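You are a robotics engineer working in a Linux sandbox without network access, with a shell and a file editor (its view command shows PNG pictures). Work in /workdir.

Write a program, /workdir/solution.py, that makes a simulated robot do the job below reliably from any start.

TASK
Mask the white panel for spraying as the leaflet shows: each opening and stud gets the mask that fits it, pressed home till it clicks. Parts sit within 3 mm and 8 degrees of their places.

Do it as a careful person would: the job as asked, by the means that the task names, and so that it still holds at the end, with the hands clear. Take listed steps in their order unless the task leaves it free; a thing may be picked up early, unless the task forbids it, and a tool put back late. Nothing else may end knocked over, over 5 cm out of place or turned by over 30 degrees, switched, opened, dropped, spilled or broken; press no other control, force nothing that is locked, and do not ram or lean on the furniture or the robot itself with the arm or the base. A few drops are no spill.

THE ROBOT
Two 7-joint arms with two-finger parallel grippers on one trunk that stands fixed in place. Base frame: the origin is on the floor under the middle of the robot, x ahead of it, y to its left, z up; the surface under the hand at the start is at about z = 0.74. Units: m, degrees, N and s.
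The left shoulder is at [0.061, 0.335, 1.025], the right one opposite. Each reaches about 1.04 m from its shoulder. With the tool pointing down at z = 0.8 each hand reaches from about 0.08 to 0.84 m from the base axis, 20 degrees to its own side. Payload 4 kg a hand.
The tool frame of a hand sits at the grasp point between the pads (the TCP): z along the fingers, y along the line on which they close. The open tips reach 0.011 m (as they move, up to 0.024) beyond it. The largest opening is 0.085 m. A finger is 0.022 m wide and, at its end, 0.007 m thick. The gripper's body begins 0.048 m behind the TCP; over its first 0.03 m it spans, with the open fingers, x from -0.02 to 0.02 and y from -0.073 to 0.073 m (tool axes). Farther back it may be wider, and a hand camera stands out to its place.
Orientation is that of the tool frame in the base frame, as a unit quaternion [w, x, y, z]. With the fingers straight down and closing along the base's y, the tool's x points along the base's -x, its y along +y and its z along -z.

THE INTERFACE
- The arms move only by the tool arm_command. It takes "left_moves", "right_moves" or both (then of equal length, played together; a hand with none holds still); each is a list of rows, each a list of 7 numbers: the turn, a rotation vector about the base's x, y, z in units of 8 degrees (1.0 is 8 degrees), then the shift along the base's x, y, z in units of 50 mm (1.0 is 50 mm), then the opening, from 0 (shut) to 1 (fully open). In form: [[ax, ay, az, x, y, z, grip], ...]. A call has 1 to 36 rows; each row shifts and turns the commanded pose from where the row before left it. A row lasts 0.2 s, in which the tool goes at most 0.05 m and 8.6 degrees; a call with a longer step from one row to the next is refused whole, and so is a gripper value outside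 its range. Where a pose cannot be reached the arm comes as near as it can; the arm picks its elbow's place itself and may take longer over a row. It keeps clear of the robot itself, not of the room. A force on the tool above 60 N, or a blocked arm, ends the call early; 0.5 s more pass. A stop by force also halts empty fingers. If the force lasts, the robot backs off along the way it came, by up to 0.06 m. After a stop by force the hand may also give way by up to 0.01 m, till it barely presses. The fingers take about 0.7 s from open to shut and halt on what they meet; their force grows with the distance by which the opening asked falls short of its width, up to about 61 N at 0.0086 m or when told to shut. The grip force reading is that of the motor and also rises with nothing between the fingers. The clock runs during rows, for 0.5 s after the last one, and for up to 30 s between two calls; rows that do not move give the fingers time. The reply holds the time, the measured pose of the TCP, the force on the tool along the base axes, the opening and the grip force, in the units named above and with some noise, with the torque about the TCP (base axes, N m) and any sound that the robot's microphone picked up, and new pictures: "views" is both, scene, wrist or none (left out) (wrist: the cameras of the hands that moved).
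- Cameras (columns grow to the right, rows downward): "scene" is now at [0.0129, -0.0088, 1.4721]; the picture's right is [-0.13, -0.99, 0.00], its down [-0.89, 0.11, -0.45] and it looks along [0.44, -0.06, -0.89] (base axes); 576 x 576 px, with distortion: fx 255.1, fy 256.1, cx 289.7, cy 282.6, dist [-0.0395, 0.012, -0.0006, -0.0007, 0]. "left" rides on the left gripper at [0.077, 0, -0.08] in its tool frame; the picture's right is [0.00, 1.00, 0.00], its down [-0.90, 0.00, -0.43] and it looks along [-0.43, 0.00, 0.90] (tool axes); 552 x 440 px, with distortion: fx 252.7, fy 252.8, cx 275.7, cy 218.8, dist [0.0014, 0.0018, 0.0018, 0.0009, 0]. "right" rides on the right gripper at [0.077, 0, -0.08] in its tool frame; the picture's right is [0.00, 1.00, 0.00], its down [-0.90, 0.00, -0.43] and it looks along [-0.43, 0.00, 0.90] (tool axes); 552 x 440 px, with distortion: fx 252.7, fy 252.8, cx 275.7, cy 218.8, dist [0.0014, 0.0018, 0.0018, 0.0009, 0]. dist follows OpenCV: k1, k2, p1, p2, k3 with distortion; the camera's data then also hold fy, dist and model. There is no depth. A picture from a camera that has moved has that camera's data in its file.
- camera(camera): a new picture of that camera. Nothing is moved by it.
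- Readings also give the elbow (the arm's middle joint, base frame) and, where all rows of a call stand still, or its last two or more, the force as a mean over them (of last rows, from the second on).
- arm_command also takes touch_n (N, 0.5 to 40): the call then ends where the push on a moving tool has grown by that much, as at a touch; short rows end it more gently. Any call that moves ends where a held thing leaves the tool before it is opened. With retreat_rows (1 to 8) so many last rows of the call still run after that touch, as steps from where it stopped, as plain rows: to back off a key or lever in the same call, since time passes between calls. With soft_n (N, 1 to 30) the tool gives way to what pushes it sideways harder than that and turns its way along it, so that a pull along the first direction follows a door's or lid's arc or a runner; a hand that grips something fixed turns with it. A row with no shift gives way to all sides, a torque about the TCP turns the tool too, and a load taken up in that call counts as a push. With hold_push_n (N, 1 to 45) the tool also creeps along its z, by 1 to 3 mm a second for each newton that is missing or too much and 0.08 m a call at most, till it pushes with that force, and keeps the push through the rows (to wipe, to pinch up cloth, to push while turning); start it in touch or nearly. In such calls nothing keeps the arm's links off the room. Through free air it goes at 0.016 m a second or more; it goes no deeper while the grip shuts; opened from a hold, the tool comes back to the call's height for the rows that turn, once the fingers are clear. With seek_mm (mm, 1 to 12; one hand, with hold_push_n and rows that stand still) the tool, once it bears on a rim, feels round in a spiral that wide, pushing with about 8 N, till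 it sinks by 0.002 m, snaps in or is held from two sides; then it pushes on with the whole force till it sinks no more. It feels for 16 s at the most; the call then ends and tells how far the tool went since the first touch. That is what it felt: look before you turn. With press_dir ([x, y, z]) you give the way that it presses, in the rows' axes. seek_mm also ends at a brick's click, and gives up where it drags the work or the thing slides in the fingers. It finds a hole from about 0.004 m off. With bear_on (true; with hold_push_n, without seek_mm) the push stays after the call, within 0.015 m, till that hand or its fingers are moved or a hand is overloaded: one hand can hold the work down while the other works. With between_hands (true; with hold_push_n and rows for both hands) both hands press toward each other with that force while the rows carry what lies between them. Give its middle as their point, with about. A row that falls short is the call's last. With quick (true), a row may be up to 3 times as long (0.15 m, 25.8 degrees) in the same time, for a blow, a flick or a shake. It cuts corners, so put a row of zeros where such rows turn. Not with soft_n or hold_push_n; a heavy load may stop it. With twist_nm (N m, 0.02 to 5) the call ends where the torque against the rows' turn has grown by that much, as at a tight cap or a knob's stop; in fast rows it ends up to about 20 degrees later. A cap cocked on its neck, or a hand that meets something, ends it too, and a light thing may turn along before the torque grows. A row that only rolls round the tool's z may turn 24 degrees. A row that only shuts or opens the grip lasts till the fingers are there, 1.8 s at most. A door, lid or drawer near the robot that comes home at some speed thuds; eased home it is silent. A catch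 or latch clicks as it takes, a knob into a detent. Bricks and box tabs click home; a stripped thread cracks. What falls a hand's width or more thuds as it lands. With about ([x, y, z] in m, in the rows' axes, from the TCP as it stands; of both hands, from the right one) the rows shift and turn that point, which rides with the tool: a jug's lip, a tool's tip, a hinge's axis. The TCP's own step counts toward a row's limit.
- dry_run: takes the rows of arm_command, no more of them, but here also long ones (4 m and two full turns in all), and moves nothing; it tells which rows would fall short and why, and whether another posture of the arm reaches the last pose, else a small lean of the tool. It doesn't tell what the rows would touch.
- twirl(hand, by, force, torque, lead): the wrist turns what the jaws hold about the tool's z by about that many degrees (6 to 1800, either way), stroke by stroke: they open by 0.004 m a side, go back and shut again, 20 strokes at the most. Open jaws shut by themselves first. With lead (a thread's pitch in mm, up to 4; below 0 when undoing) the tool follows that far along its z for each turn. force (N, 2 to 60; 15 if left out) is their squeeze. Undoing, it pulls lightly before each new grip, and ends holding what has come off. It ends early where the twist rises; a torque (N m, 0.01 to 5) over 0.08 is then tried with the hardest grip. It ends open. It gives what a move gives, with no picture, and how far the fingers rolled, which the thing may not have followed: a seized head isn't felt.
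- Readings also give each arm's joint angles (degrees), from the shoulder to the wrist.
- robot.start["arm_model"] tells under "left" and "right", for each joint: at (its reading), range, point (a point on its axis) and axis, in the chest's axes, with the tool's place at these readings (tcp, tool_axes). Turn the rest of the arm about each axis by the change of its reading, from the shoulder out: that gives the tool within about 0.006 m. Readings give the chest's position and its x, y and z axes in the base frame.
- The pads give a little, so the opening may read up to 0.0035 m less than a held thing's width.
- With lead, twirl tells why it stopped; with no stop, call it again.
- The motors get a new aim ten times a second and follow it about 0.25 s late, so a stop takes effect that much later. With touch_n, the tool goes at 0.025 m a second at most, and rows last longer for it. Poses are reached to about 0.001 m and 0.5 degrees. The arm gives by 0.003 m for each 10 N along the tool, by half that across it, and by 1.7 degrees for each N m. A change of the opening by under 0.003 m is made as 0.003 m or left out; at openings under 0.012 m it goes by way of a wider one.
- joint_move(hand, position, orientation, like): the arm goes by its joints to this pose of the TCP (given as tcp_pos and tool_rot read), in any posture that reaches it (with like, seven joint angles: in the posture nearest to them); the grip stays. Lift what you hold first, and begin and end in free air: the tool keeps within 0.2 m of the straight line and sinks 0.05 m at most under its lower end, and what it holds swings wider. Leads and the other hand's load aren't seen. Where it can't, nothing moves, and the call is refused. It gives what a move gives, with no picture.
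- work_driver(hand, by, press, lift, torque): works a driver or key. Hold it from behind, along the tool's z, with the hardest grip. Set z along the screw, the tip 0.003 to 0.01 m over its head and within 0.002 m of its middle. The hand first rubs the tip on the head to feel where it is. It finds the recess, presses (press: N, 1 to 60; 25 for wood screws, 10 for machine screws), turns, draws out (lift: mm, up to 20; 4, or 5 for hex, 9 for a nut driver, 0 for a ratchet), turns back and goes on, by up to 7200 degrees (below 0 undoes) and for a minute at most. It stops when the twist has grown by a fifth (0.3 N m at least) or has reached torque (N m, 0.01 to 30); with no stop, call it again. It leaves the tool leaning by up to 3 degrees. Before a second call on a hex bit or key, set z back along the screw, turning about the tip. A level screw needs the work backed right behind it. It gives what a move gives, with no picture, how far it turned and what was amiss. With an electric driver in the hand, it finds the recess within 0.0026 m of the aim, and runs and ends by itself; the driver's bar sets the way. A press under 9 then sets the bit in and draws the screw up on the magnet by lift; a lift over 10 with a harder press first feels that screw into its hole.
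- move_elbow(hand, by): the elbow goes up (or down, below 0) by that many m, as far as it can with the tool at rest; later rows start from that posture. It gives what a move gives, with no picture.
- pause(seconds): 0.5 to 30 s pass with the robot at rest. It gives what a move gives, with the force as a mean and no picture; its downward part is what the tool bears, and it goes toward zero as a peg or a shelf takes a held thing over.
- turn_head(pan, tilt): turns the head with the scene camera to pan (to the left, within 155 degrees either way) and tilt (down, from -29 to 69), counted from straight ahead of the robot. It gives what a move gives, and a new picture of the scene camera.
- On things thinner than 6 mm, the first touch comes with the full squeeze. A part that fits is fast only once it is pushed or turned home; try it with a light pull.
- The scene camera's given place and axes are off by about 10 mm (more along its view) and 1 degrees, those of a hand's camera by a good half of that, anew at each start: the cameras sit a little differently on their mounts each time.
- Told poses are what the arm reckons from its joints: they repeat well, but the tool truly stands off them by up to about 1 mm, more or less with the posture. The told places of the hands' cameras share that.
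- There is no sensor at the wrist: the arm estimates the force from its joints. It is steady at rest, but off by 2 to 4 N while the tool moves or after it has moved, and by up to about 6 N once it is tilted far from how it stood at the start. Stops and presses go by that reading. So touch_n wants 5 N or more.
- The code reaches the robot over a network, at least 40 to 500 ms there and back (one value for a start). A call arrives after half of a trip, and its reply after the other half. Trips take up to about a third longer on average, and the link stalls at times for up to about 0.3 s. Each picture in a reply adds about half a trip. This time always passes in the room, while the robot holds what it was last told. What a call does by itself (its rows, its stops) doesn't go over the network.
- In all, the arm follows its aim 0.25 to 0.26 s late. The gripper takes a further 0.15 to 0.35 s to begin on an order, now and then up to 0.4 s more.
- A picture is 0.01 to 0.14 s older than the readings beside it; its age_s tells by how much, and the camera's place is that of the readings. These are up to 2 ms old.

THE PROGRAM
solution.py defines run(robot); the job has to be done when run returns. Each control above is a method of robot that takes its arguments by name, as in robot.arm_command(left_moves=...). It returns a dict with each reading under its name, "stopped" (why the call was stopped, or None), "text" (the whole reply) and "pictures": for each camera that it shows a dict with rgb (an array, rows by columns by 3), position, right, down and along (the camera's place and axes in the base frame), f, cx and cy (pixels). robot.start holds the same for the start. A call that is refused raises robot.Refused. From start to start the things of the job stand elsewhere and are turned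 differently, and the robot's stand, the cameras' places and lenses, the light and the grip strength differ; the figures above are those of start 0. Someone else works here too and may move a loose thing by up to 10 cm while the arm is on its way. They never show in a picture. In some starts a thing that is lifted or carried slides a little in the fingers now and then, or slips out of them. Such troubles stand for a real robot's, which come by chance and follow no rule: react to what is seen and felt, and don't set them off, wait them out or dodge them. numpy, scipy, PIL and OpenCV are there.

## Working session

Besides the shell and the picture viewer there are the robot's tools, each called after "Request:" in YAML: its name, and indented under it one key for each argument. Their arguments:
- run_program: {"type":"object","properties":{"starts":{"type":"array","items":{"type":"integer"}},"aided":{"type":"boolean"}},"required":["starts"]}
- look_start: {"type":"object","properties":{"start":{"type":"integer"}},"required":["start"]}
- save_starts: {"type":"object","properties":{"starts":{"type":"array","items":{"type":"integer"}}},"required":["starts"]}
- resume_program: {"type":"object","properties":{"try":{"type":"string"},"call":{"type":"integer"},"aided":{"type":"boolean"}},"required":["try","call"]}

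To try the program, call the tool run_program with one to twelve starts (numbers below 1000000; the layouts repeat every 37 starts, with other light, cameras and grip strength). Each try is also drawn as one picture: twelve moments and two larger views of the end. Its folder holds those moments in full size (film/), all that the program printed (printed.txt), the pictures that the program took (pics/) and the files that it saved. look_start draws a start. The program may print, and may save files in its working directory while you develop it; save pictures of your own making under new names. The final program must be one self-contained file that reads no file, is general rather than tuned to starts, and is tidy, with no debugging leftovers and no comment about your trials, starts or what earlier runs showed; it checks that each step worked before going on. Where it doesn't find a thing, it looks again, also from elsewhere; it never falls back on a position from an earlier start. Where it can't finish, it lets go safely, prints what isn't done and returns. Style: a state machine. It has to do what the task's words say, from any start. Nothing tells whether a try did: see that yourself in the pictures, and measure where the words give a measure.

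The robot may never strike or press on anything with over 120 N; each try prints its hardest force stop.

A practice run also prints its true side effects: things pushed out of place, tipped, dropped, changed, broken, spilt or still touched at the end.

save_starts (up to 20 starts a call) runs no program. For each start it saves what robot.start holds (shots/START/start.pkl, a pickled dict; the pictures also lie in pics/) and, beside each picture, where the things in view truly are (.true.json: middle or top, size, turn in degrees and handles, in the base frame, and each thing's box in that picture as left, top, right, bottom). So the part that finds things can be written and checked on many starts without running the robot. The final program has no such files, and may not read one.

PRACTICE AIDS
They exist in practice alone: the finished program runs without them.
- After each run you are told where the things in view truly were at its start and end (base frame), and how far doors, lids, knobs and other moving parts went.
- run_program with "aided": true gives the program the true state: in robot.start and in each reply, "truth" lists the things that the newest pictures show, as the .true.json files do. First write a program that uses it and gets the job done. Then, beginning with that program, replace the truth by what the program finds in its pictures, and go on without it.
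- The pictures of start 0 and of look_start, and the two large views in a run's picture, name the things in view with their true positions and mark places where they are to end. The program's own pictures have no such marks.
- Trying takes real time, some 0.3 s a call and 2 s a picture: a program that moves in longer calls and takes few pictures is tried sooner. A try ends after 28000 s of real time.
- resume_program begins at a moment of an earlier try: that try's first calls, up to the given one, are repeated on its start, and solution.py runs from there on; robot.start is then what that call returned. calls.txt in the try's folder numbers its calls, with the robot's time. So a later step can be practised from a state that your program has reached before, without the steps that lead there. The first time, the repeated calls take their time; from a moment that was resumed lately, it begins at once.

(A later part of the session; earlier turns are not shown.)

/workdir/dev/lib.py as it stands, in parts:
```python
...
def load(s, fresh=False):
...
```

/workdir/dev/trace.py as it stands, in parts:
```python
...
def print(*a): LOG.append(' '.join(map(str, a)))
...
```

Request:
run_program:
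  starts: [23,60]
  aided: true

```text
start 23: the program ran to its end; ended at 318 s after 193 calls; force stops 0; side effects: none; picture: runs/039_start23/film.png
truly, at the start (base frame, m): window mask middle [0.474, 0.317, 0.755], turned 97.0 degrees; slot mask middle [0.45, 0.233, 0.748], turned 117.0 degrees; slot mask middle [0.464, 0.164, 0.748], turned -161.0 degrees; large masking plug middle [0.531, -0.04, 0.757], turned 176.0 degrees; medium masking plug middle [0.713, -0.278, 0.749], turned 18.0 degrees; medium masking plug middle [0.467, -0.31, 0.749], turned 152.0 degrees; masking cap middle [0.515, -0.341, 0.746], turned 139.0 degrees; masking cap middle [0.679, -0.332, 0.746], turned 13.0 degrees; masking cap middle [0.475, -0.167, 0.746], turned 77.0 degrees; small masking plug middle [0.76, 0.278, 0.747], turned -19.0 degrees; small masking plug middle [0.712, -0.084, 0.747], turned 95.0 degrees; small masking plug middle [0.675, 0.216, 0.75], turned 180.0 degrees; small masking plug middle [0.591, 0.144, 0.747], turned 164.0 degrees; sample cover middle [0.535, 0.46, 0.755], turned 0.0 degrees; brown mailer right inner wall middle [0.415, 0.543, 0.741], turned to 0.0 degrees (shut 90.0, open 0.0); brown mailer right wall top middle [0.415, 0.575, 0.741], turned to 0.0 degrees (shut 90.0, open 0.0)
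truly, at the end (base frame, m): window mask middle [0.474, 0.317, 0.755], turned 97.0 degrees; slot mask middle [0.45, 0.233, 0.748], turned 117.0 degrees; slot mask middle [0.464, 0.164, 0.748], turned -161.0 degrees; large masking plug middle [0.531, -0.04, 0.757], turned 176.0 degrees; medium masking plug middle [0.713, -0.278, 0.749], turned 18.0 degrees; medium masking plug middle [0.467, -0.31, 0.749], turned 152.0 degrees; masking cap middle [0.515, -0.341, 0.746], turned 139.0 degrees; masking cap middle [0.679, -0.332, 0.746], turned 13.0 degrees; masking cap middle [0.475, -0.167, 0.746], turned 77.0 degrees; small masking plug middle [0.76, 0.278, 0.747], turned -19.0 degrees; small masking plug middle [0.676, 0.218, 0.75], turned -179.0 degrees; small masking plug middle [0.591, 0.144, 0.747], turned 164.0 degrees; sample cover middle [0.535, 0.46, 0.755], turned 0.0 degrees; retaining ring middle [0.54, -0.41, 0.748], turned 90.0 degrees; brown mailer right inner wall middle [0.415, 0.543, 0.741], turned to 0.0 degrees (shut 90.0, open 0.0); air cap middle [0.54, -0.49, 0.758], turned -90.0 degrees
truly, parts that move: brown mailer right inner wall turns from 90 (shut) to 0 (open) degrees: 0 at the start, 0 to 0 on the way, 0 at the end; brown mailer right wall top turns from 90 (shut) to 0 (open) degrees: 0 at the start, 0 to 0 on the way, 0 at the end
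[0 0s] LOCATE 
ROUND 1 [ 50 215  10] [-0.2  1.  -0. ]
   sink 0.0026000000000000003 move True
[19 20s] PICK red [ 50 215  10] tilt 92 left cost 2.0 lean 0 pitch 92 w 24 gap 4.0 MOVE 
pick: the fingers missed the small plug
[27 44s] RECOVER 
[29 46s] SURVEY 
ROUND 2 [ 51 215  10] [-0.2  1.  -0. ]
   sink 0.0026000000000000003 move True
[48 70s] PICK red [ 51 215  10] tilt 92 left cost 2.0 lean 0 pitch 92 w 24 gap 4.0 MOVE 
pick: the small plug slipped as it was lifted
[56 92s] RECOVER left open 20.7 pitch 92
[59 96s] SURVEY 
ROUND 3 [ 50 216  10] [-0.2  1.  -0. ]
   sink 0.0026000000000000003 move True
[78 116s] PICK red [ 50 216  10] tilt 92 left cost 2.0 lean 0 pitch 92 w 24 gap 4.0 MOVE 
pick: the fingers missed the small plug
[86 143s] RECOVER 
[88 146s] SURVEY 
ROUND 4 [ 51 217  10] [-0.2  1.  -0. ]
   sink 0.0026000000000000003 move True
[107 166s] PICK red [ 51 217  10] tilt 92 left cost 4.0 lean 0 pitch 92 w 24 gap 4.0 MOVE 
pick: the fingers missed the small plug
[113 187s] RECOVER 
[115 190s] SURVEY 
ROUND 5 [ 51 216  10] [-0.2  1.  -0. ]
   sink 0.0026000000000000003 move True
[134 213s] PICK red [ 51 216  10] tilt 92 left cost 4.0 lean 0 pitch 92 w 24 gap 4.0 MOVE 
pick: the fingers missed the small plug
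[142 235s] RECOVER 
[144 237s] SURVEY 
ROUND 6 [ 52 217  10] [-0.2  1.  -0. ]
   sink 0.0026000000000000003 move True
[163 258s] PICK red [ 52 217  10] tilt 92 left cost 6.0 lean 0 pitch 92 w 24 gap 4.0 MOVE 
pick: the fingers missed the small plug
[171 281s] RECOVER 
[173 283s] SURVEY 
[192 307s] FINISH

start 60: the program ran to its end; ended at 350 s after 193 calls; force stops 0; side effects: none; picture: runs/039_start60/film.png
truly, at the start (base frame, m): window mask middle [0.474, 0.317, 0.755], turned 97.0 degrees; slot mask middle [0.45, 0.234, 0.748], turned 117.0 degrees; slot mask middle [0.464, 0.165, 0.748], turned -161.0 degrees; large masking plug middle [0.531, -0.04, 0.757], turned 176.0 degrees; medium masking plug middle [0.713, -0.278, 0.749], turned 18.0 degrees; medium masking plug middle [0.467, -0.31, 0.749], turned 152.0 degrees; masking cap middle [0.515, -0.341, 0.746], turned 139.0 degrees; masking cap middle [0.679, -0.331, 0.746], turned 13.0 degrees; masking cap middle [0.475, -0.167, 0.746], turned 77.0 degrees; small masking plug middle [0.76, 0.279, 0.747], turned -19.0 degrees; small masking plug middle [0.675, 0.216, 0.75], turned 180.0 degrees; small masking plug middle [0.591, 0.144, 0.747], turned 164.0 degrees; sample cover middle [0.535, 0.46, 0.755], turned 0.0 degrees
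truly, at the end (base frame, m): window mask middle [0.474, 0.317, 0.755], turned 97.0 degrees; slot mask middle [0.45, 0.234, 0.748], turned 117.0 degrees; slot mask middle [0.464, 0.165, 0.748], turned -161.0 degrees; large masking plug middle [0.531, -0.04, 0.757], turned 176.0 degrees; medium masking plug middle [0.713, -0.278, 0.749], turned 18.0 degrees; medium masking plug middle [0.467, -0.31, 0.749], turned 152.0 degrees; masking cap middle [0.515, -0.341, 0.746], turned 139.0 degrees; masking cap middle [0.679, -0.331, 0.746], turned 13.0 degrees; masking cap middle [0.475, -0.167, 0.746], turned 77.0 degrees; small masking plug middle [0.76, 0.279, 0.747], turned -19.0 degrees; small masking plug middle [0.675, 0.224, 0.75], turned -178.0 degrees; small masking plug middle [0.591, 0.144, 0.747], turned 164.0 degrees; sample cover middle [0.535, 0.46, 0.755], turned 0.0 degrees; retaining ring middle [0.54, -0.41, 0.748], turned 90.0 degrees; brown mailer right inner wall middle [0.415, 0.543, 0.741], turned to 0.0 degrees (shut 90.0, open 0.0); air cap middle [0.54, -0.49, 0.758], turned -90.0 degrees
truly, parts that move: brown mailer right inner wall turns from 90 (shut) to 0 (open) degrees: 0 at the start, 0 to 0 on the way, 0 at the end; brown mailer right wall top turns from 90 (shut) to 0 (open) degrees: 0 at the start, 0 to 0 on the way, 0 at the end
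[0 0s] LOCATE 
ROUND 1 [ 50 215  10] [-0.2  1.  -0. ]
   sink 0.0026000000000000003 move True
[19 24s] PICK red [ 50 215  10] tilt 92 left cost 2.0 lean 0 pitch 92 w 24 gap 4.0 MOVE 
pick: the fingers missed the small plug
[27 49s] RECOVER 
[29 52s] SURVEY 
ROUND 2 [ 50 218  10] [-0.2  1.  -0. ]
   sink 0.0026000000000000003 move True
[48 79s] PICK red [ 50 218  10] tilt 92 left cost 2.0 lean 0 pitch 92 w 24 gap 4.0 MOVE 
pick: the fingers missed the small plug
[56 102s] RECOVER 
[58 105s] SURVEY 
ROUND 3 [ 51 219  10] [-0.2  1.  -0. ]
   sink 0.0026000000000000003 move True
[77 130s] PICK red [ 51 219  10] tilt 92 left cost 4.0 lean 0 pitch 92 w 24 gap 4.0 MOVE 
    stopped: stopped in row 9 (left hand): the force on the tool changed by as much as was asked; the commanded pose now lies on the row's line, as fa
pick: the fingers missed the small plug
[86 156s] RECOVER 
[88 158s] SURVEY 
ROUND 4 [ 50 219  10] [-0.2  1.  -0. ]
   sink 0.0026000000000000003 move True
[107 186s] PICK red [ 50 219  10] tilt 92 left cost 4.0 lean 0 pitch 92 w 24 gap 4.0 MOVE 
pick: the fingers missed the small plug
[115 209s] RECOVER 
[117 211s] SURVEY 
ROUND 5 [ 51 220  10] [-0.2  1.  -0. ]
   sink 0.0026000000000000003 move True
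[136 236s] PICK red [ 51 220  10] tilt 92 left cost 6.0 lean 0 pitch 92 w 24 gap 4.0 MOVE 
pick: the fingers missed the small plug
[144 260s] RECOVER 
[146 263s] SURVEY 
ROUND 6 [ 50 222  10] [-0.2  1.  -0. ]
   sink 0.0026000000000000003 move True
[165 290s] PICK red [ 50 222  10] tilt 92 left cost 6.0 lean 0 pitch 92 w 24 gap 4.0 MOVE 
pick: the fingers missed the small plug
[171 311s] RECOVER 
[173 314s] SURVEY 
[192 338s] FINISH
```

```bash
cd /workdir && cat > /tmp/a.py <<'E'
import pickle,sys
for run in ('039_start23','039_start60'):
  J=pickle.load(open(f'runs/{run}/joints.pkl','rb')); print(run)
  for c,st,r in J:
    if st=='pick' and r['left_tcp_pos'][2]<0.80 and c<120: print(c,st,r['left_tcp_pos'],r['left_contact_force'],r['left_opening'],r['left_grasp_force'])
E
python3 /tmp/a.py; grep "panel \[" runs/039_start*/log.txt | head -3; grep -A3 PICK runs/039_start23/log.txt | head -20
```

```text
039_start23
25 pick [0.6745, 0.218, 0.777] [-0.3, -1.2, 3.4] 0.0345 0.1
26 pick [0.6745, 0.2183, 0.779] [-0.7, -0.3, 4.5] 0.0204 1.1
27 pick [0.6743, 0.2184, 0.7789] [0.4, -0.7, -0.3] 0.0345 0.0
54 pick [0.6755, 0.2209, 0.7772] [1.6, -1.2, 2.3] 0.0339 0.8
55 pick [0.6758, 0.2196, 0.7786] [0.6, -0.3, 3.5] 0.0213 2.2
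84 pick [0.6748, 0.2208, 0.7771] [-1.5, -1.0, 2.8] 0.0339 0.1
85 pick [0.6755, 0.2209, 0.7785] [-0.5, -2.1, 3.2] 0.0207 0.9
86 pick [0.6754, 0.221, 0.7787] [-0.2, -1.8, -1.6] 0.0339 0.0
111 pick [0.6742, 0.2197, 0.7771] [-0.1, -0.7, 3.0] 0.0336 0.1
112 pick [0.6744, 0.2195, 0.7788] [-0.1, -1.1, 3.9] 0.0207 0.4
113 pick [0.6743, 0.2196, 0.7789] [0.3, -1.1, -0.9] 0.0336 0.0
039_start60
25 pick [0.6743, 0.222, 0.7773] [0.6, -1.7, 1.3] 0.034 0.3
26 pick [0.6744, 0.2214, 0.7791] [-0.4, -2.5, 5.6] 0.02 0.1
27 pick [0.6741, 0.2214, 0.779] [1.0, -1.6, 1.3] 0.034 0.1
54 pick [0.6755, 0.2228, 0.7773] [-0.6, 0.7, 3.4] 0.0348 0.3
55 pick [0.6757, 0.2227, 0.7788] [0.5, -0.2, 5.5] 0.0208 1.2
56 pick [0.6756, 0.2228, 0.779] [0.9, -0.8, 0.8] 0.0336 0.1
83 pick [0.6744, 0.2253, 0.7775] [1.7, 3.5, 2.2] 0.034 0.1
84 pick [0.6742, 0.225, 0.7817] [2.2, 2.0, -0.3] 0.034 0.0
85 pick [0.6742, 0.225, 0.7815] [2.1, 1.9, -0.3] 0.0208 0.1
86 pick [0.6742, 0.225, 0.7816] [2.2, 2.1, -0.2] 0.034 0.1
113 pick [0.6754, 0.2237, 0.7771] [-0.2, 0.7, 2.0] 0.0344 0.1
114 pick [0.6758, 0.2234, 0.7791] [0.7, 0.4, 3.8] 0.0208 0.5
115 pick [0.6748, 0.223, 0.7773] [0.1, 0.0, 1.3] 0.0336 0.6
runs/039_start23/log.txt:    found b0.93 p0.89 p0.89 g0.94 b0.89 b0.87 y0.87 y0.89 y0.88 r0.85 r0.83 r0.81 r0.85 panel [624.6  -0.1]
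runs/039_start23/log.txt:    found b0.93 p0.89 p0.89 g0.93 b0.88 b0.88 y0.88 y0.89 y0.87 r0.84 r0.83 r0.86 r0.81 panel [624.6  -0.1]
runs/039_start23/log.txt:    found b0.93 p0.89 p0.89 g0.93 b0.88 b0.88 y0.87 y0.89 y0.87 r0.84 r0.83 r0.87 r0.85 panel [624.6  -0.1]
[19 20s] PICK red [ 50 215  10] tilt 92 left cost 2.0 lean 0 pitch 92 w 24 gap 4.0 MOVE 
    reg 141 [-1.3 -0.8 -0.2 -3.4 -2.2 -1.3]
    fit 0.86 d [-0.2  0.4 -0. ] 0.6deg terr [-0.  -0.8 -1.2] -0
pick: the fingers missed the small plug
--
[48 70s] PICK red [ 51 215  10] tilt 92 left cost 2.0 lean 0 pitch 92 w 24 gap 4.0 MOVE 
    reg 118 [-0.6 -0.9 -0.6 -0.4  2.3  0.6]
    fit 0.89 d [ 0.1  0.3 -0. ] 0.2deg terr [ 0.5 -0.6 -1.2] -0
pick: the small plug slipped as it was lifted
--
[78 116s] PICK red [ 50 216  10] tilt 92 left cost 2.0 lean 0 pitch 92 w 24 gap 4.0 MOVE 
    reg 121 [-0.5 -1.2 -0.5 -1.1  2.6  0.5]
    fit 0.89 d [ 0.1  0.3 -0. ] 0.3deg terr [-0.2 -0.6 -1.2] -1
pick: the fingers missed the small plug
--
[107 166s] PICK red [ 51 217  10] tilt 92 left cost 4.0 lean 0 pitch 92 w 24 gap 4.0 MOVE 
    reg 135 [-1.6 -0.8 -0.4 -3.6 -1.9 -1.2]
    fit 0.85 d [-0.4  0.2 -0. ] 0.6deg terr [-0.9 -0.2 -1.2] -0
pick: the fingers missed the small plug
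--
```

```bash
cd /workdir && cat > solution.py <<'E'
import numpy as np
def run(robot):
    keys = ('left_tcp_pos', 'left_contact_force', 'left_opening', 'left_grasp_force')
    def show(r, tag):
        t = r.get('truth') or []
        t = t['things'] if isinstance(t, dict) else t
        print(tag, [r[k] for k in keys], [(o['centre'], o['tilt'], o['foot_top_z']) for o in t if 'small' in o['name'] and abs(o['centre'][0] - 0.675) < 0.02])
    show(robot.start, 'start')
    for mm in (30, 26.5, 23, 19.5, 16, 34):
        g = mm / 85
        r = robot.arm_command(left_moves=[[0] * 6 + [g]] * 2, views='wrist'); show(r, mm)
    for i in range(6):
        r = robot.arm_command(left_moves=[[0, 0, 0, 0, 0, -0.02, g]] + [[0] * 6 + [g]] * 2, views='wrist'); show(r, 'down')
    for mm in (30, 26.5, 23, 19.5):
        g = mm / 85
        r = robot.arm_command(left_moves=[[0] * 6 + [g]] * 2, views='wrist'); show(r, mm)
    r = robot.arm_command(left_moves=[[0, 0, 0, 0, 0, 0.1, g]] * 5 + [[0] * 6 + [g]] * 2, views='wrist'); show(r, 'up')
E
```

```text
(no output)
```

Request:
resume_program:
  try: "039_start23"
  call: 25
  aided: true

```text
start 23: the program ran to its end; ended at 64 s after 17 calls; force stops 0; side effects: none; picture: runs/040_start23/film.png
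truly, at the start (base frame, m): window mask middle [0.474, 0.317, 0.755], turned 97.0 degrees; slot mask middle [0.45, 0.233, 0.748], turned 117.0 degrees; slot mask middle [0.464, 0.164, 0.748], turned -161.0 degrees; large masking plug middle [0.531, -0.04, 0.757], turned 176.0 degrees; medium masking plug middle [0.713, -0.278, 0.749], turned 18.0 degrees; medium masking plug middle [0.467, -0.31, 0.749], turned 152.0 degrees; masking cap middle [0.515, -0.341, 0.746], turned 139.0 degrees; masking cap middle [0.679, -0.332, 0.746], turned 13.0 degrees; masking cap middle [0.475, -0.167, 0.746], turned 77.0 degrees; small masking plug middle [0.76, 0.278, 0.747], turned -19.0 degrees; small masking plug middle [0.712, -0.084, 0.747], turned 95.0 degrees; small masking plug middle [0.675, 0.216, 0.75], turned 180.0 degrees; small masking plug middle [0.591, 0.144, 0.747], turned 164.0 degrees; sample cover middle [0.535, 0.46, 0.755], turned 0.0 degrees; brown mailer right inner wall middle [0.415, 0.543, 0.741], turned to 0.0 degrees (shut 90.0, open 0.0); brown mailer right wall top middle [0.415, 0.575, 0.741], turned to 0.0 degrees (shut 90.0, open 0.0)
truly, at the end (base frame, m): window mask middle [0.474, 0.317, 0.755], turned 97.0 degrees; slot mask middle [0.45, 0.233, 0.748], turned 117.0 degrees; slot mask middle [0.464, 0.164, 0.748], turned -161.0 degrees; large masking plug middle [0.531, -0.04, 0.757], turned 176.0 degrees; medium masking plug middle [0.713, -0.278, 0.749], turned 18.0 degrees; medium masking plug middle [0.467, -0.31, 0.749], turned 152.0 degrees; masking cap middle [0.515, -0.341, 0.746], turned 139.0 degrees; masking cap middle [0.679, -0.332, 0.746], turned 13.0 degrees; masking cap middle [0.475, -0.167, 0.746], turned 77.0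 degrees; small masking plug middle [0.76, 0.278, 0.747], turned -19.0 degrees; small masking plug middle [0.674, 0.215, 0.75], turned -175.0 degrees; small masking plug middle [0.591, 0.144, 0.747], turned 164.0 degrees; retaining ring middle [0.54, -0.41, 0.748], turned 90.0 degrees; air cap middle [0.54, -0.49, 0.758], turned -90.0 degrees; leaflet middle [0.834, 0.0, 0.873], turned -90.0 degrees; sample cover middle [0.535, 0.46, 0.755], turned 0.0 degrees
truly, parts that move: brown mailer right inner wall turns from 90 (shut) to 0 (open) degrees: 0 at the start, 0 to 0 on the way, 0 at the end; brown mailer right wall top turns from 90 (shut) to 0 (open) degrees: 0 at the start, 0 to 0 on the way, 0 at the end
start [[0.6744, 0.2182, 0.7769], [-0.3, -1.2, 3.4], 0.0345, 0.4] [([0.675, 0.216, 0.75], 92, [0.741, 0.759])]
30 [[0.6743, 0.2179, 0.7772], [0.5, -3.0, 2.8], 0.0303, 1.2] [([0.675, 0.216, 0.75], 92, [0.741, 0.759])]
26.5 [[0.6744, 0.2198, 0.7775], [-0.3, -3.7, 3.0], 0.0264, 0.1] [([0.676, 0.216, 0.75], 92, [0.741, 0.759])]
23 [[0.6744, 0.2197, 0.7779], [1.3, -2.0, 4.3], 0.0237, 0.4] [([0.675, 0.215, 0.75], 93, [0.74, 0.759])]
19.5 [[0.6746, 0.2188, 0.7788], [-0.7, -1.0, 4.8], 0.0195, 0.6] [([0.675, 0.216, 0.75], 93, [0.74, 0.759])]
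16 [[0.6748, 0.2185, 0.7791], [-0.9, -1.4, 4.7], 0.0159, 2.4] [([0.675, 0.217, 0.75], 93, [0.74, 0.76])]
34 [[0.6743, 0.2185, 0.7793], [0.2, -0.8, -1.6], 0.0336, 0.0] [([0.675, 0.218, 0.75], 92, [0.741, 0.76])]
down [[0.6745, 0.2184, 0.7772], [-2.4, -0.8, 3.5], 0.0336, 0.1] [([0.675, 0.218, 0.75], 93, [0.74, 0.759])]
down [[0.6746, 0.218, 0.7771], [-3.6, -0.5, 5.3], 0.0339, 0.3] [([0.675, 0.218, 0.75], 93, [0.74, 0.759])]
down [[0.6747, 0.2181, 0.777], [-4.4, -1.0, 6.9], 0.0339, 0.5] [([0.675, 0.218, 0.75], 92, [0.741, 0.759])]
down [[0.6747, 0.2179, 0.777], [-3.4, -0.2, 7.8], 0.0339, 0.6] [([0.675, 0.218, 0.75], 92, [0.741, 0.759])]
down [[0.675, 0.2176, 0.7769], [-3.7, -1.2, 9.0], 0.0339, 1.0] [([0.675, 0.217, 0.75], 92, [0.741, 0.759])]
down [[0.6751, 0.2172, 0.7768], [-4.3, -0.9, 10.4], 0.0339, 1.3] [([0.676, 0.217, 0.75], 92, [0.741, 0.759])]
30 [[0.6751, 0.2173, 0.7774], [-4.2, -1.2, 10.2], 0.0303, 0.6] [([0.676, 0.216, 0.75], 92, [0.741, 0.759])]
26.5 [[0.6756, 0.2182, 0.7776], [-3.7, -0.7, 10.7], 0.0264, 0.9] [([0.676, 0.215, 0.75], 92, [0.741, 0.759])]
23 [[0.6765, 0.2179, 0.7779], [-3.1, -0.1, 10.2], 0.0237, 0.2] [([0.677, 0.213, 0.75], 93, [0.741, 0.759])]
19.5 [[0.6769, 0.2176, 0.7784], [0.2, -1.6, 10.4], 0.0207, 6.5] [([0.677, 0.214, 0.75], 94, [0.74, 0.76])]
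up [[0.6742, 0.2188, 0.7892], [0.5, -1.1, -2.2], 0.0195, 0.2] [([0.674, 0.215, 0.75], 92, [0.739, 0.761])]
```

```bash
cd /workdir; ls; ls src dev; wc -l src/*; cat dev/build.sh
```

```text
dev
pics
runs
shots
solution.py
src
start0
dev:
ba0.py
ba1.py
base.py
build.sh
c1.py
cam.py
col.py
e1.py
e2.py
e3.py
ed.py
f1.py
f2.py
final_v1.py
g1.py
g2.py
g3.py
h1.py
h2.py
h3.py
h4.py
ho.py
ik.py
j1.py
k1.py
k2.py
kin.py
lib.py
mont.py
o1.py
o2.py
o3.py
odd.py
p1.py
p2.py
p3.py
panel0.py
picview.py
pocket.py
pockfit.py
post.py
resume.py
s1.py
tmp_survey.py
trace.py
unused.py
v1.py
w1.py
w2.py
x4.npy

src:
a_geometry.py
b_arms.py
c_camera.py
d_panel.py
e_masks.py
f_fit.py
g_bench.py
h_rig.py
i_plan.py
j_job.py
   134 src/a_geometry.py
   185 src/b_arms.py
    92 src/c_camera.py
   185 src/d_panel.py
    99 src/e_masks.py
   258 src/f_fit.py
   229 src/g_bench.py
   233 src/h_rig.py
   352 src/i_plan.py
   405 src/j_job.py
  2172 total
#!/bin/bash
cd /workdir
if [ "$1" = final ]; then cat src/*.py > solution.py; else cat src/*.py dev/trace.py $1 > solution.py; fi
python3 -c "compile(open('solution.py').read(),'s','exec'); exec(open('solution.py').read())" && wc -l solution.py
```

```bash
cd /workdir; cat src/a_* src/b_* src/c_*
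```

```text
import itertools
from collections import namedtuple
from contextlib import suppress
from enum import Enum, auto
from functools import lru_cache

import cv2
import numpy as np
from scipy.ndimage import binary_fill_holes, gaussian_filter1d, map_coordinates
from scipy.spatial import ConvexHull
from scipy.spatial.transform import Rotation

MM = 1e-3
X, Y, Z = np.eye(3)
TABLE_Z = 0.74


# ---------------------------------------------------------------- rigid motions

def norm(v):
    return float(np.linalg.norm(v))


def unit(v):
    return np.asarray(v, float) / norm(v)


def spin(rotvec):
    return cv2.Rodrigues(np.asarray(rotvec, float))[0]


def turn(axis, degrees):
    return spin(unit(axis) * np.radians(degrees))


def rotvec(R):
    return Rotation.from_matrix(R).as_rotvec()


def angle(a, b):
    return float(np.degrees(np.arccos(np.clip(unit(a) @ unit(b), -1, 1))))


def swing(a, b):
    """The shortest rotation that takes direction a to direction b."""
    axis = np.cross(a, b)
    if norm(axis) < 1e-9:
        axis = np.cross(a, X if abs(unit(a)[0]) < 0.9 else Y)
    return turn(axis, angle(a, b))


def axes(z, x):
    """The orientation with this z axis and an x axis as near to x as can be."""
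    z = unit(z)
    x = unit(x - z * (x @ z))
    return np.column_stack([x, np.cross(z, x), z])


def pose(R=np.eye(3), p=(0, 0, 0)):
    T = np.eye(4)
    T[:3, :3], T[:3, 3] = R, p
    return T


def inverse(T):
    return pose(T[:3, :3].T, -T[:3, :3].T @ T[:3, 3])


def carry(T, points):
    return np.asarray(points, float) @ T[:3, :3].T + T[:3, 3]


def shifted(T, offset):
    return pose(T[:3, :3], T[:3, 3] + offset)


def backed(T, distance):
    """A tool pose drawn back along its own z."""
    return shifted(T, -distance * T[:3, 2])


def nudge(step):
    """A small motion from three shifts and a rotation vector."""
    return pose(spin(step[3:6]), step[:3])


def small_step(T):
    return np.concatenate([T[:3, 3], rotvec(T[:3, :3])])


def flat_pose(x, y, z, yaw):
    return pose(spin(Z * yaw), (x, y, z))


def gap(A, B):
    """Distance (m) and angle (degrees) between two poses."""
    return norm(A[:3, 3] - B[:3, 3]), float(np.degrees(norm(rotvec(A[:3, :3] @ B[:3, :3].T))))


def grown(mask, pixels):
    """A mask widened by so many pixels, or narrowed if they are negative."""
    disc = cv2.getStructuringElement(cv2.MORPH_ELLIPSE, (2 * abs(pixels) + 1,) * 2)
    return (cv2.dilate if pixels > 0 else cv2.erode)(mask.astype(np.uint8), disc) > 0


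def first_hit(origin, rays, boxes):
    """How far each ray from the origin runs before it meets one of the boxes."""
    t = (boxes[:, :, None] - origin) / np.where(abs(rays) < 1e-9, 1e-9, rays)
    enter, leave = t.min(1).max(-1), t.max(1).min(-1)
    return np.where((enter <= leave) & (enter > 0), enter, np.inf).min(0, initial=np.inf)


def gauss_newton(residual, x, rounds, step=2e-5):
    """Minimises the squares of residual(x); a step that doesn't help is halved."""
    r = residual(x)
    for _ in range(rounds):
        J = np.column_stack([(residual(x + step * e) - r) / step for e in np.eye(len(x))])
        dx = -np.linalg.solve(J.T @ J + 1e-3 * np.eye(len(x)), J.T @ r)
        for _ in range(4):
            trial = residual(x + dx)
            if trial @ trial < r @ r:
                break
            dx = dx / 2
        else:
            break
        x, r = x + dx, trial
        if norm(dx) < 5e-5:
            break
    return x


def soften(r, scale):
    """Residuals whose squares grow only slowly beyond scale."""
    return np.sign(r) * scale * np.sqrt(np.log1p((r / scale) ** 2))


# ---------------------------------------------------------------- grippers and arms

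FULL_OPENING = 0.085
CAMERA_SEAT = np.array([0.077, 0, -0.08])
FINGERS_DOWN = np.diag([-1.0, 1.0, -1.0])
UPPER_ARM, FOREARM, WRIST_TO_TCP = 0.4207, 0.3144, 0.3095
LONGEST_REACH, SWIVEL = 0.722, np.radians(20)
JOINT_LIMITS = np.array([175, 126, 175, 145, 175, 117, 175.0])
PAD_HALF_WIDTH = 11 * MM


def tip_depth(opening):
    """How far the finger tips reach beyond the TCP; they swing on a parallel linkage."""
    swung = 0.037 - (FULL_OPENING - opening) / 2
    return np.sqrt(0.0575 ** 2 - swung ** 2) - 0.033


def hand_boxes(opening):
    """The hand as boxes (low corner, high corner) in the tool frame, from the pads backwards."""
    y, tip = opening / 2 / MM, tip_depth(opening) / MM
    finger = [(-11, y, tip - 37.5, 11, y + 7, tip),
              (-8, y + 7, tip - 36, 8, y + 13.5, tip - 6),
              (-16, y, tip - 46, 16, y + 16, tip - 32),
              (-18, y, tip - 62, 18, max(y + 34, 48), tip - 42)]
    boxes = []
    for x0, y0, z0, x1, y1, z1 in finger:
        boxes += [(x0, y0, z0, x1, y1, z1), (x0, -y1, z0, x1, -y0, z1)]
    span = min(73, 65 + y / 4)
    boxes += [(-20, -span, -80, 20, span, -45), (-22, -44, -102, 22, 44, -80),
              (62, -21, -118, 101, 21, -82), (-56, -20, -128, -28, 20, -83),
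              (-38, -38, -240, 38, 38, -100), (-48, -48, -350, 48, 48, -240)]
    return np.array(boxes).reshape(-1, 2, 3) * MM


def box_skin(box, spacing):
    """Points on the faces of a box."""
    ticks = [np.linspace(lo, hi, int(np.ceil((hi - lo) / spacing)) + 1) for lo, hi in box.T]
    grid = np.stack(np.meshgrid(*ticks, indexing='ij'), -1).reshape(-1, 3)
    return grid[((grid == box[0]) | (grid == box[1])).any(1)]


@lru_cache(None)
def skins(opening_mm):
    spacings = [3.7, 3.7, 5.4, 5.4] + [12] * 2 + [18] * 6 + [30] * 2
    points = [box_skin(box, s * MM) for box, s in zip(hand_boxes(opening_mm * MM), spacings)]
    return np.vstack(points[:4]), np.vstack(points[4:])


def hand_skin(opening):
    """Points on the fingers, and points on the rest of the hand, in the tool frame."""
    return skins(round(min(opening, FULL_OPENING) / MM))


def finger_corners(opening):
    """The corners of the pads' and their brackets' ends, in the tool frame."""
    y, tip = opening / 2, tip_depth(min(opening, FULL_OPENING))
    ends = ((11 * MM, y, tip), (11 * MM, y + 7 * MM, tip), (8 * MM, y + 13.5 * MM, tip - 6 * MM), (0, y + 4 * MM, tip))
    return [(a * x, b * y, z) for x, y, z in ends for a in (1, -1) for b in (1, -1)]


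def box_distance(points, boxes):
    """The least distance from any of the points to any of the boxes."""
    outside = np.maximum(np.maximum(boxes[:, 0] - points[:, None], points[:, None] - boxes[:, 1]), 0)
    return float(np.sqrt((outside ** 2).sum(-1).min()))


def lean_and_yaw(R):
    """Splits a tool orientation into its lean (a rotation vector) and its turn about the vertical."""
    lean = swing(-Z, R[:, 2])
    camera_side = -(lean.T @ R)[:, 0]
    return rotvec(lean), float(np.arctan2(camera_side[1], camera_side[0]))


def blend(A, B, winding=0):
    """Tool poses from A (left out) to B in steps that one row can take."""
    (lean0, yaw0), (lean1, yaw1) = lean_and_yaw(A[:3, :3]), lean_and_yaw(B[:3, :3])
    yaw = (yaw1 - yaw0 + np.pi) % (2 * np.pi) - np.pi + 2 * np.pi * winding
    count = max(1, int(np.ceil(max(gap(A, B)[0] / 0.045, np.hypot(yaw, norm(lean1 - lean0)) / np.radians(8)))))
    return [pose(spin(lean0 + u * (lean1 - lean0)) @ spin(Z * (yaw0 + u * yaw)) @ FINGERS_DOWN,
                 A[:3, 3] + u * (B[:3, 3] - A[:3, 3])) for u in np.arange(1, count + 1) / count]


def line(A, B, stride):
    """Tool poses from A (left out) straight to B, at most stride m and one row's turn apart."""
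    distance, degrees = gap(A, B)
    count = max(1, int(np.ceil(max(distance / stride, degrees / 8.4))))
    w = rotvec(B[:3, :3] @ A[:3, :3].T)
    return [pose(spin(u * w) @ A[:3, :3], A[:3, 3] + u * (B[:3, 3] - A[:3, 3]))
            for u in np.arange(1, count + 1) / count]


class Hand:
    """One arm: its readings, what it was told, what it holds, and its kinematics."""

    def __init__(self, name, reply):
        self.name = name
        self.side = 1 if name == 'left' else -1
        self.shoulder = np.array([0.06, 0.33 * self.side, 1.0247])
        self.mount_error, self.white = np.eye(4), np.full(3, 210.0)
        self.load, self.stuck = None, False
        self.read(reply)
        self.grip = min(self.opening, FULL_OPENING)
        self.park = pose(turn(Z, 50 * self.side) @ FINGERS_DOWN, (0.40, 0.40 * self.side, 0.96))

    def read(self, reply):
        w, x, y, z = reply[self.name + '_tool_rot']
        self.pose = pose(Rotation.from_quat([x, y, z, w]).as_matrix(), reply[self.name + '_tcp_pos'])
        self.opening = reply[self.name + '_opening']
        self.squeeze = reply[self.name + '_grasp_force']
        self.joints = np.array(reply[self.name + '_joint angles'])
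        self.elbow = np.array(reply[self.name + '_elbow'])

    def stretch(self, T):
        """From the shoulder to the wrist, with the tool at T."""
        return T[:3, 3] - WRIST_TO_TCP * T[:3, 2] - self.shoulder

    def pulled_in(self, T):
        stretch = self.stretch(T)
        if norm(stretch) <= LONGEST_REACH:
            return T
        level = stretch * (1, 1, 0)
        return shifted(T, level * (np.sqrt(LONGEST_REACH ** 2 - stretch[2] ** 2) / norm(level) - 1))

    def links(self, T):
        """The upper arm and the forearm with the tool at T and the elbow a little out from its highest place."""
        stretch = self.stretch(T)
        length = np.clip(norm(stretch), 0.15, UPPER_ARM + FOREARM - 1e-4)
        along = unit(stretch)
        up = unit(Z - along[2] * along)
        out = self.side * np.array([-along[1], along[0], 0]) / np.hypot(*along[:2])
        foot = (UPPER_ARM ** 2 - FOREARM ** 2 + length ** 2) / (2 * length)
        upper = foot * along + np.sqrt(UPPER_ARM ** 2 - foot ** 2) * (np.cos(SWIVEL) * up + np.sin(SWIVEL) * out)
        return upper, length * along - upper

    def posture(self, T):
        """The usual joint angles with the tool at T."""
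        frame, angles = np.eye(3), []
        for link in (*self.links(T), T[:3, 2]):
            x, y, z = frame.T @ link
            roll, bend = np.arctan2(y, x), np.arctan2(np.hypot(x, y), z)
            frame = frame @ spin(Z * roll) @ spin(Y * bend)
            angles += [roll * self.side, bend]
        x, y, _ = frame.T @ -T[:3, 0]
        angles[0] *= -1
        return np.degrees(angles + [np.arctan2(y, x) * self.side])

    def bending(self, goal):
        """The track on which only the three wrist joints move, to these angles."""
        def wrist(angles):
            return pose(turn(Z, angles[0] * self.side) @ turn(Y, angles[1]) @ turn(Z, angles[2] * self.side + 180))

        start = self.joints[4:]
        forearm = backed(self.pose, WRIST_TO_TCP) @ inverse(wrist(start))
        return [backed(forearm @ wrist(angles), -WRIST_TO_TCP) for angles in np.linspace(start, goal, 21)[1:]]

    def contorted(self):
        """Whether the wrist or an idle shoulder has flipped, the wrist is wound round, or a joint is at its end."""
        flipped = self.joints[5] < 0 or self.joints[1] < -20 and self.load is None
        winding = (self.joints - self.posture(self.pose))[[4, 6]].sum()
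        return flipped or abs(winding) > 180 or (abs(self.joints) > JOINT_LIMITS - 1).any()

    def leeway(self, T):
        """The degrees that each joint has left at T, and those that keep the wrist from flipping over."""
        joints = self.posture(T)
        flip = joints[5] * (1 if abs(joints[4]) < 90 else abs(np.sin(np.radians(joints[4]))))
        return np.append(JOINT_LIMITS - abs(joints), flip)

    def strain(self, T):
        """0 for an easy pose, more near the arm's limits, infinite beyond them."""
        spare = LONGEST_REACH - norm(self.stretch(T))
        room = self.leeway(T) if spare >= 0 else np.zeros(8)
        if room.min() < 4 or room[6:].min() < 13:
            return np.inf
        return (np.maximum(0, 1 - room / 30) ** 2).sum() + max(0, 1 - spare / 0.03)

    def skin(self):
        """Points on the hand and on what it holds, in the tool frame."""
        fingers, body = hand_skin(max(self.grip, self.opening))
        held = [] if self.load is None else [carry(self.load.pose, self.load.kind.outline[::3])]
        return np.vstack([fingers[::5], body] + held)

    def grips_something(self):
        return self.opening > 4 * MM and self.squeeze > 1.5


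# ---------------------------------------------------------------- cameras

# Colours relative to the panel's white, with the least and the most light that each may get.
PALETTE = {'black': ((0.21, 0.21, 0.22), 0.0, 2.1), 'purple': ((0.58, 0.38, 0.73), 0.2, 1.5),
           'green': ((0.33, 0.7, 0.28), 0.15, 1.6), 'blue': ((0.22, 0.39, 0.68), 0.2, 1.6),
           'yellow': ((0.97, 0.82, 0.23), 0.15, 1.4), 'red': ((0.82, 0.28, 0.25), 0.15, 1.5),
           'table': ((0.28, 0.54, 0.45), 0.2, 1.6), 'rack': ((0.94, 0.9, 0.81), 0.45, 1.3),
           'white': ((0.98, 1, 1.02), 0.45, 1.4)}


class View:
    """One picture with its camera: x to the right, y down, z along the view."""

    def __init__(self, picture, hand, hands):
        self.hand = hand
        self.rgb = np.asarray(picture['rgb'])
        u, _, vt = np.linalg.svd(np.array([picture['right'], picture['down'], picture['along']]).T)
        self.told = pose(u @ vt, picture['position'])
        self.focal = np.array([picture['f'], picture.get('fy', picture['f'])])
        self.centre = np.array([picture['cx'], picture['cy']])
        self.dist = np.array(picture.get('dist', [0] * 5), float)
        self.size = np.array(self.rgb.shape[1::-1])
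        self.tool = hand.pose
        self.grippers = [(each.pose, hand_boxes(each.opening)) for each in hands]
        self.local, self.doubt = np.eye(4), 1.2 * MM
        self.classes = None

    @property
    def camera(self):
        return self.told @ self.hand.mount_error @ self.local

    @property
    def eye(self):
        return self.camera[:3, 3]

    def project(self, points, camera=None):
        camera = self.camera if camera is None else camera
        q = (np.asarray(points, float) - camera[:3, 3]) @ camera[:3, :3]
        depth = np.maximum(q[..., 2], 1e-3)
        x, y = np.clip(q[..., 0] / depth, -2, 2), np.clip(q[..., 1] / depth, -2, 2)
        k1, k2, p1, p2, k3 = self.dist
        r2 = x * x + y * y
        k = 1 + r2 * (k1 + r2 * (k2 + r2 * k3))
        bent = [x * k + 2 * p1 * x * y + p2 * (r2 + 2 * x * x), y * k + p1 * (r2 + 2 * y * y) + 2 * p2 * x * y]
        return np.stack(bent, -1) * self.focal + self.centre

    def flatten(self, pixels):
        """Pixels as points on the plane at unit depth."""
        K = np.array([[self.focal[0], 0, self.centre[0]], [0, self.focal[1], self.centre[1]], [0, 0, 1]])
        return cv2.undistortPoints(np.asarray(pixels, float).reshape(-1, 1, 2), K, self.dist)[:, 0]

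    def rays(self, pixels):
        flat = self.flatten(pixels)
        rays = np.column_stack([flat, np.ones(len(flat))]) @ self.camera[:3, :3].T
        return rays / np.linalg.norm(rays, axis=1)[:, None]

    def inside(self, pixels, border=0):
        return np.all((pixels >= border) & (pixels <= self.size - 1 - border), axis=-1)

    def sample(self, image, points):
        """The image's values where a grid of points in the room shows."""
        uv = self.project(points).astype(np.float32)
        return cv2.remap(image, uv[..., 0], uv[..., 1], cv2.INTER_LINEAR)

    def shows(self, colour):
        """The pixels that have this colour of the palette."""
        if self.classes is None:
            rgb = cv2.GaussianBlur((self.rgb / self.hand.white).astype(np.float32), (0, 0), 0.7)
            power, misses = (rgb ** 2).sum(2), []
            for shade, least, most in PALETTE.values():
                along = rgb @ np.float32(unit(shade))
                light = np.clip(along, least * norm(shade), most * norm(shade))
                misses.append(power - 2 * light * along + light ** 2)
            self.classes = np.argmin(misses, 0).astype(np.uint8)
        return self.classes == list(PALETTE).index(colour)

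    def to_solids(self, rays, solids, around, radius):
        """How far rays run to those boxes of the solids that come near the line of sight to a place."""
        distance = np.full(len(rays), np.inf)
        for frame, boxes in solids:
            eye, place = carry(inverse(frame), [self.eye, around])
            middles, sizes = boxes.mean(1) - eye, np.linalg.norm(boxes[:, 1] - boxes[:, 0], axis=1)
            near = np.linalg.norm(np.cross(middles, unit(place - eye)), axis=1) < sizes / 2 + radius
            distance = np.minimum(distance, first_hit(eye, rays @ frame[:3, :3], boxes[near]))
        return distance


def level_grid(xs, ys, z):
    gx, gy = np.meshgrid(xs, ys, indexing='ij')
    return np.stack([gx, gy, np.full_like(gx, z)], -1)
```

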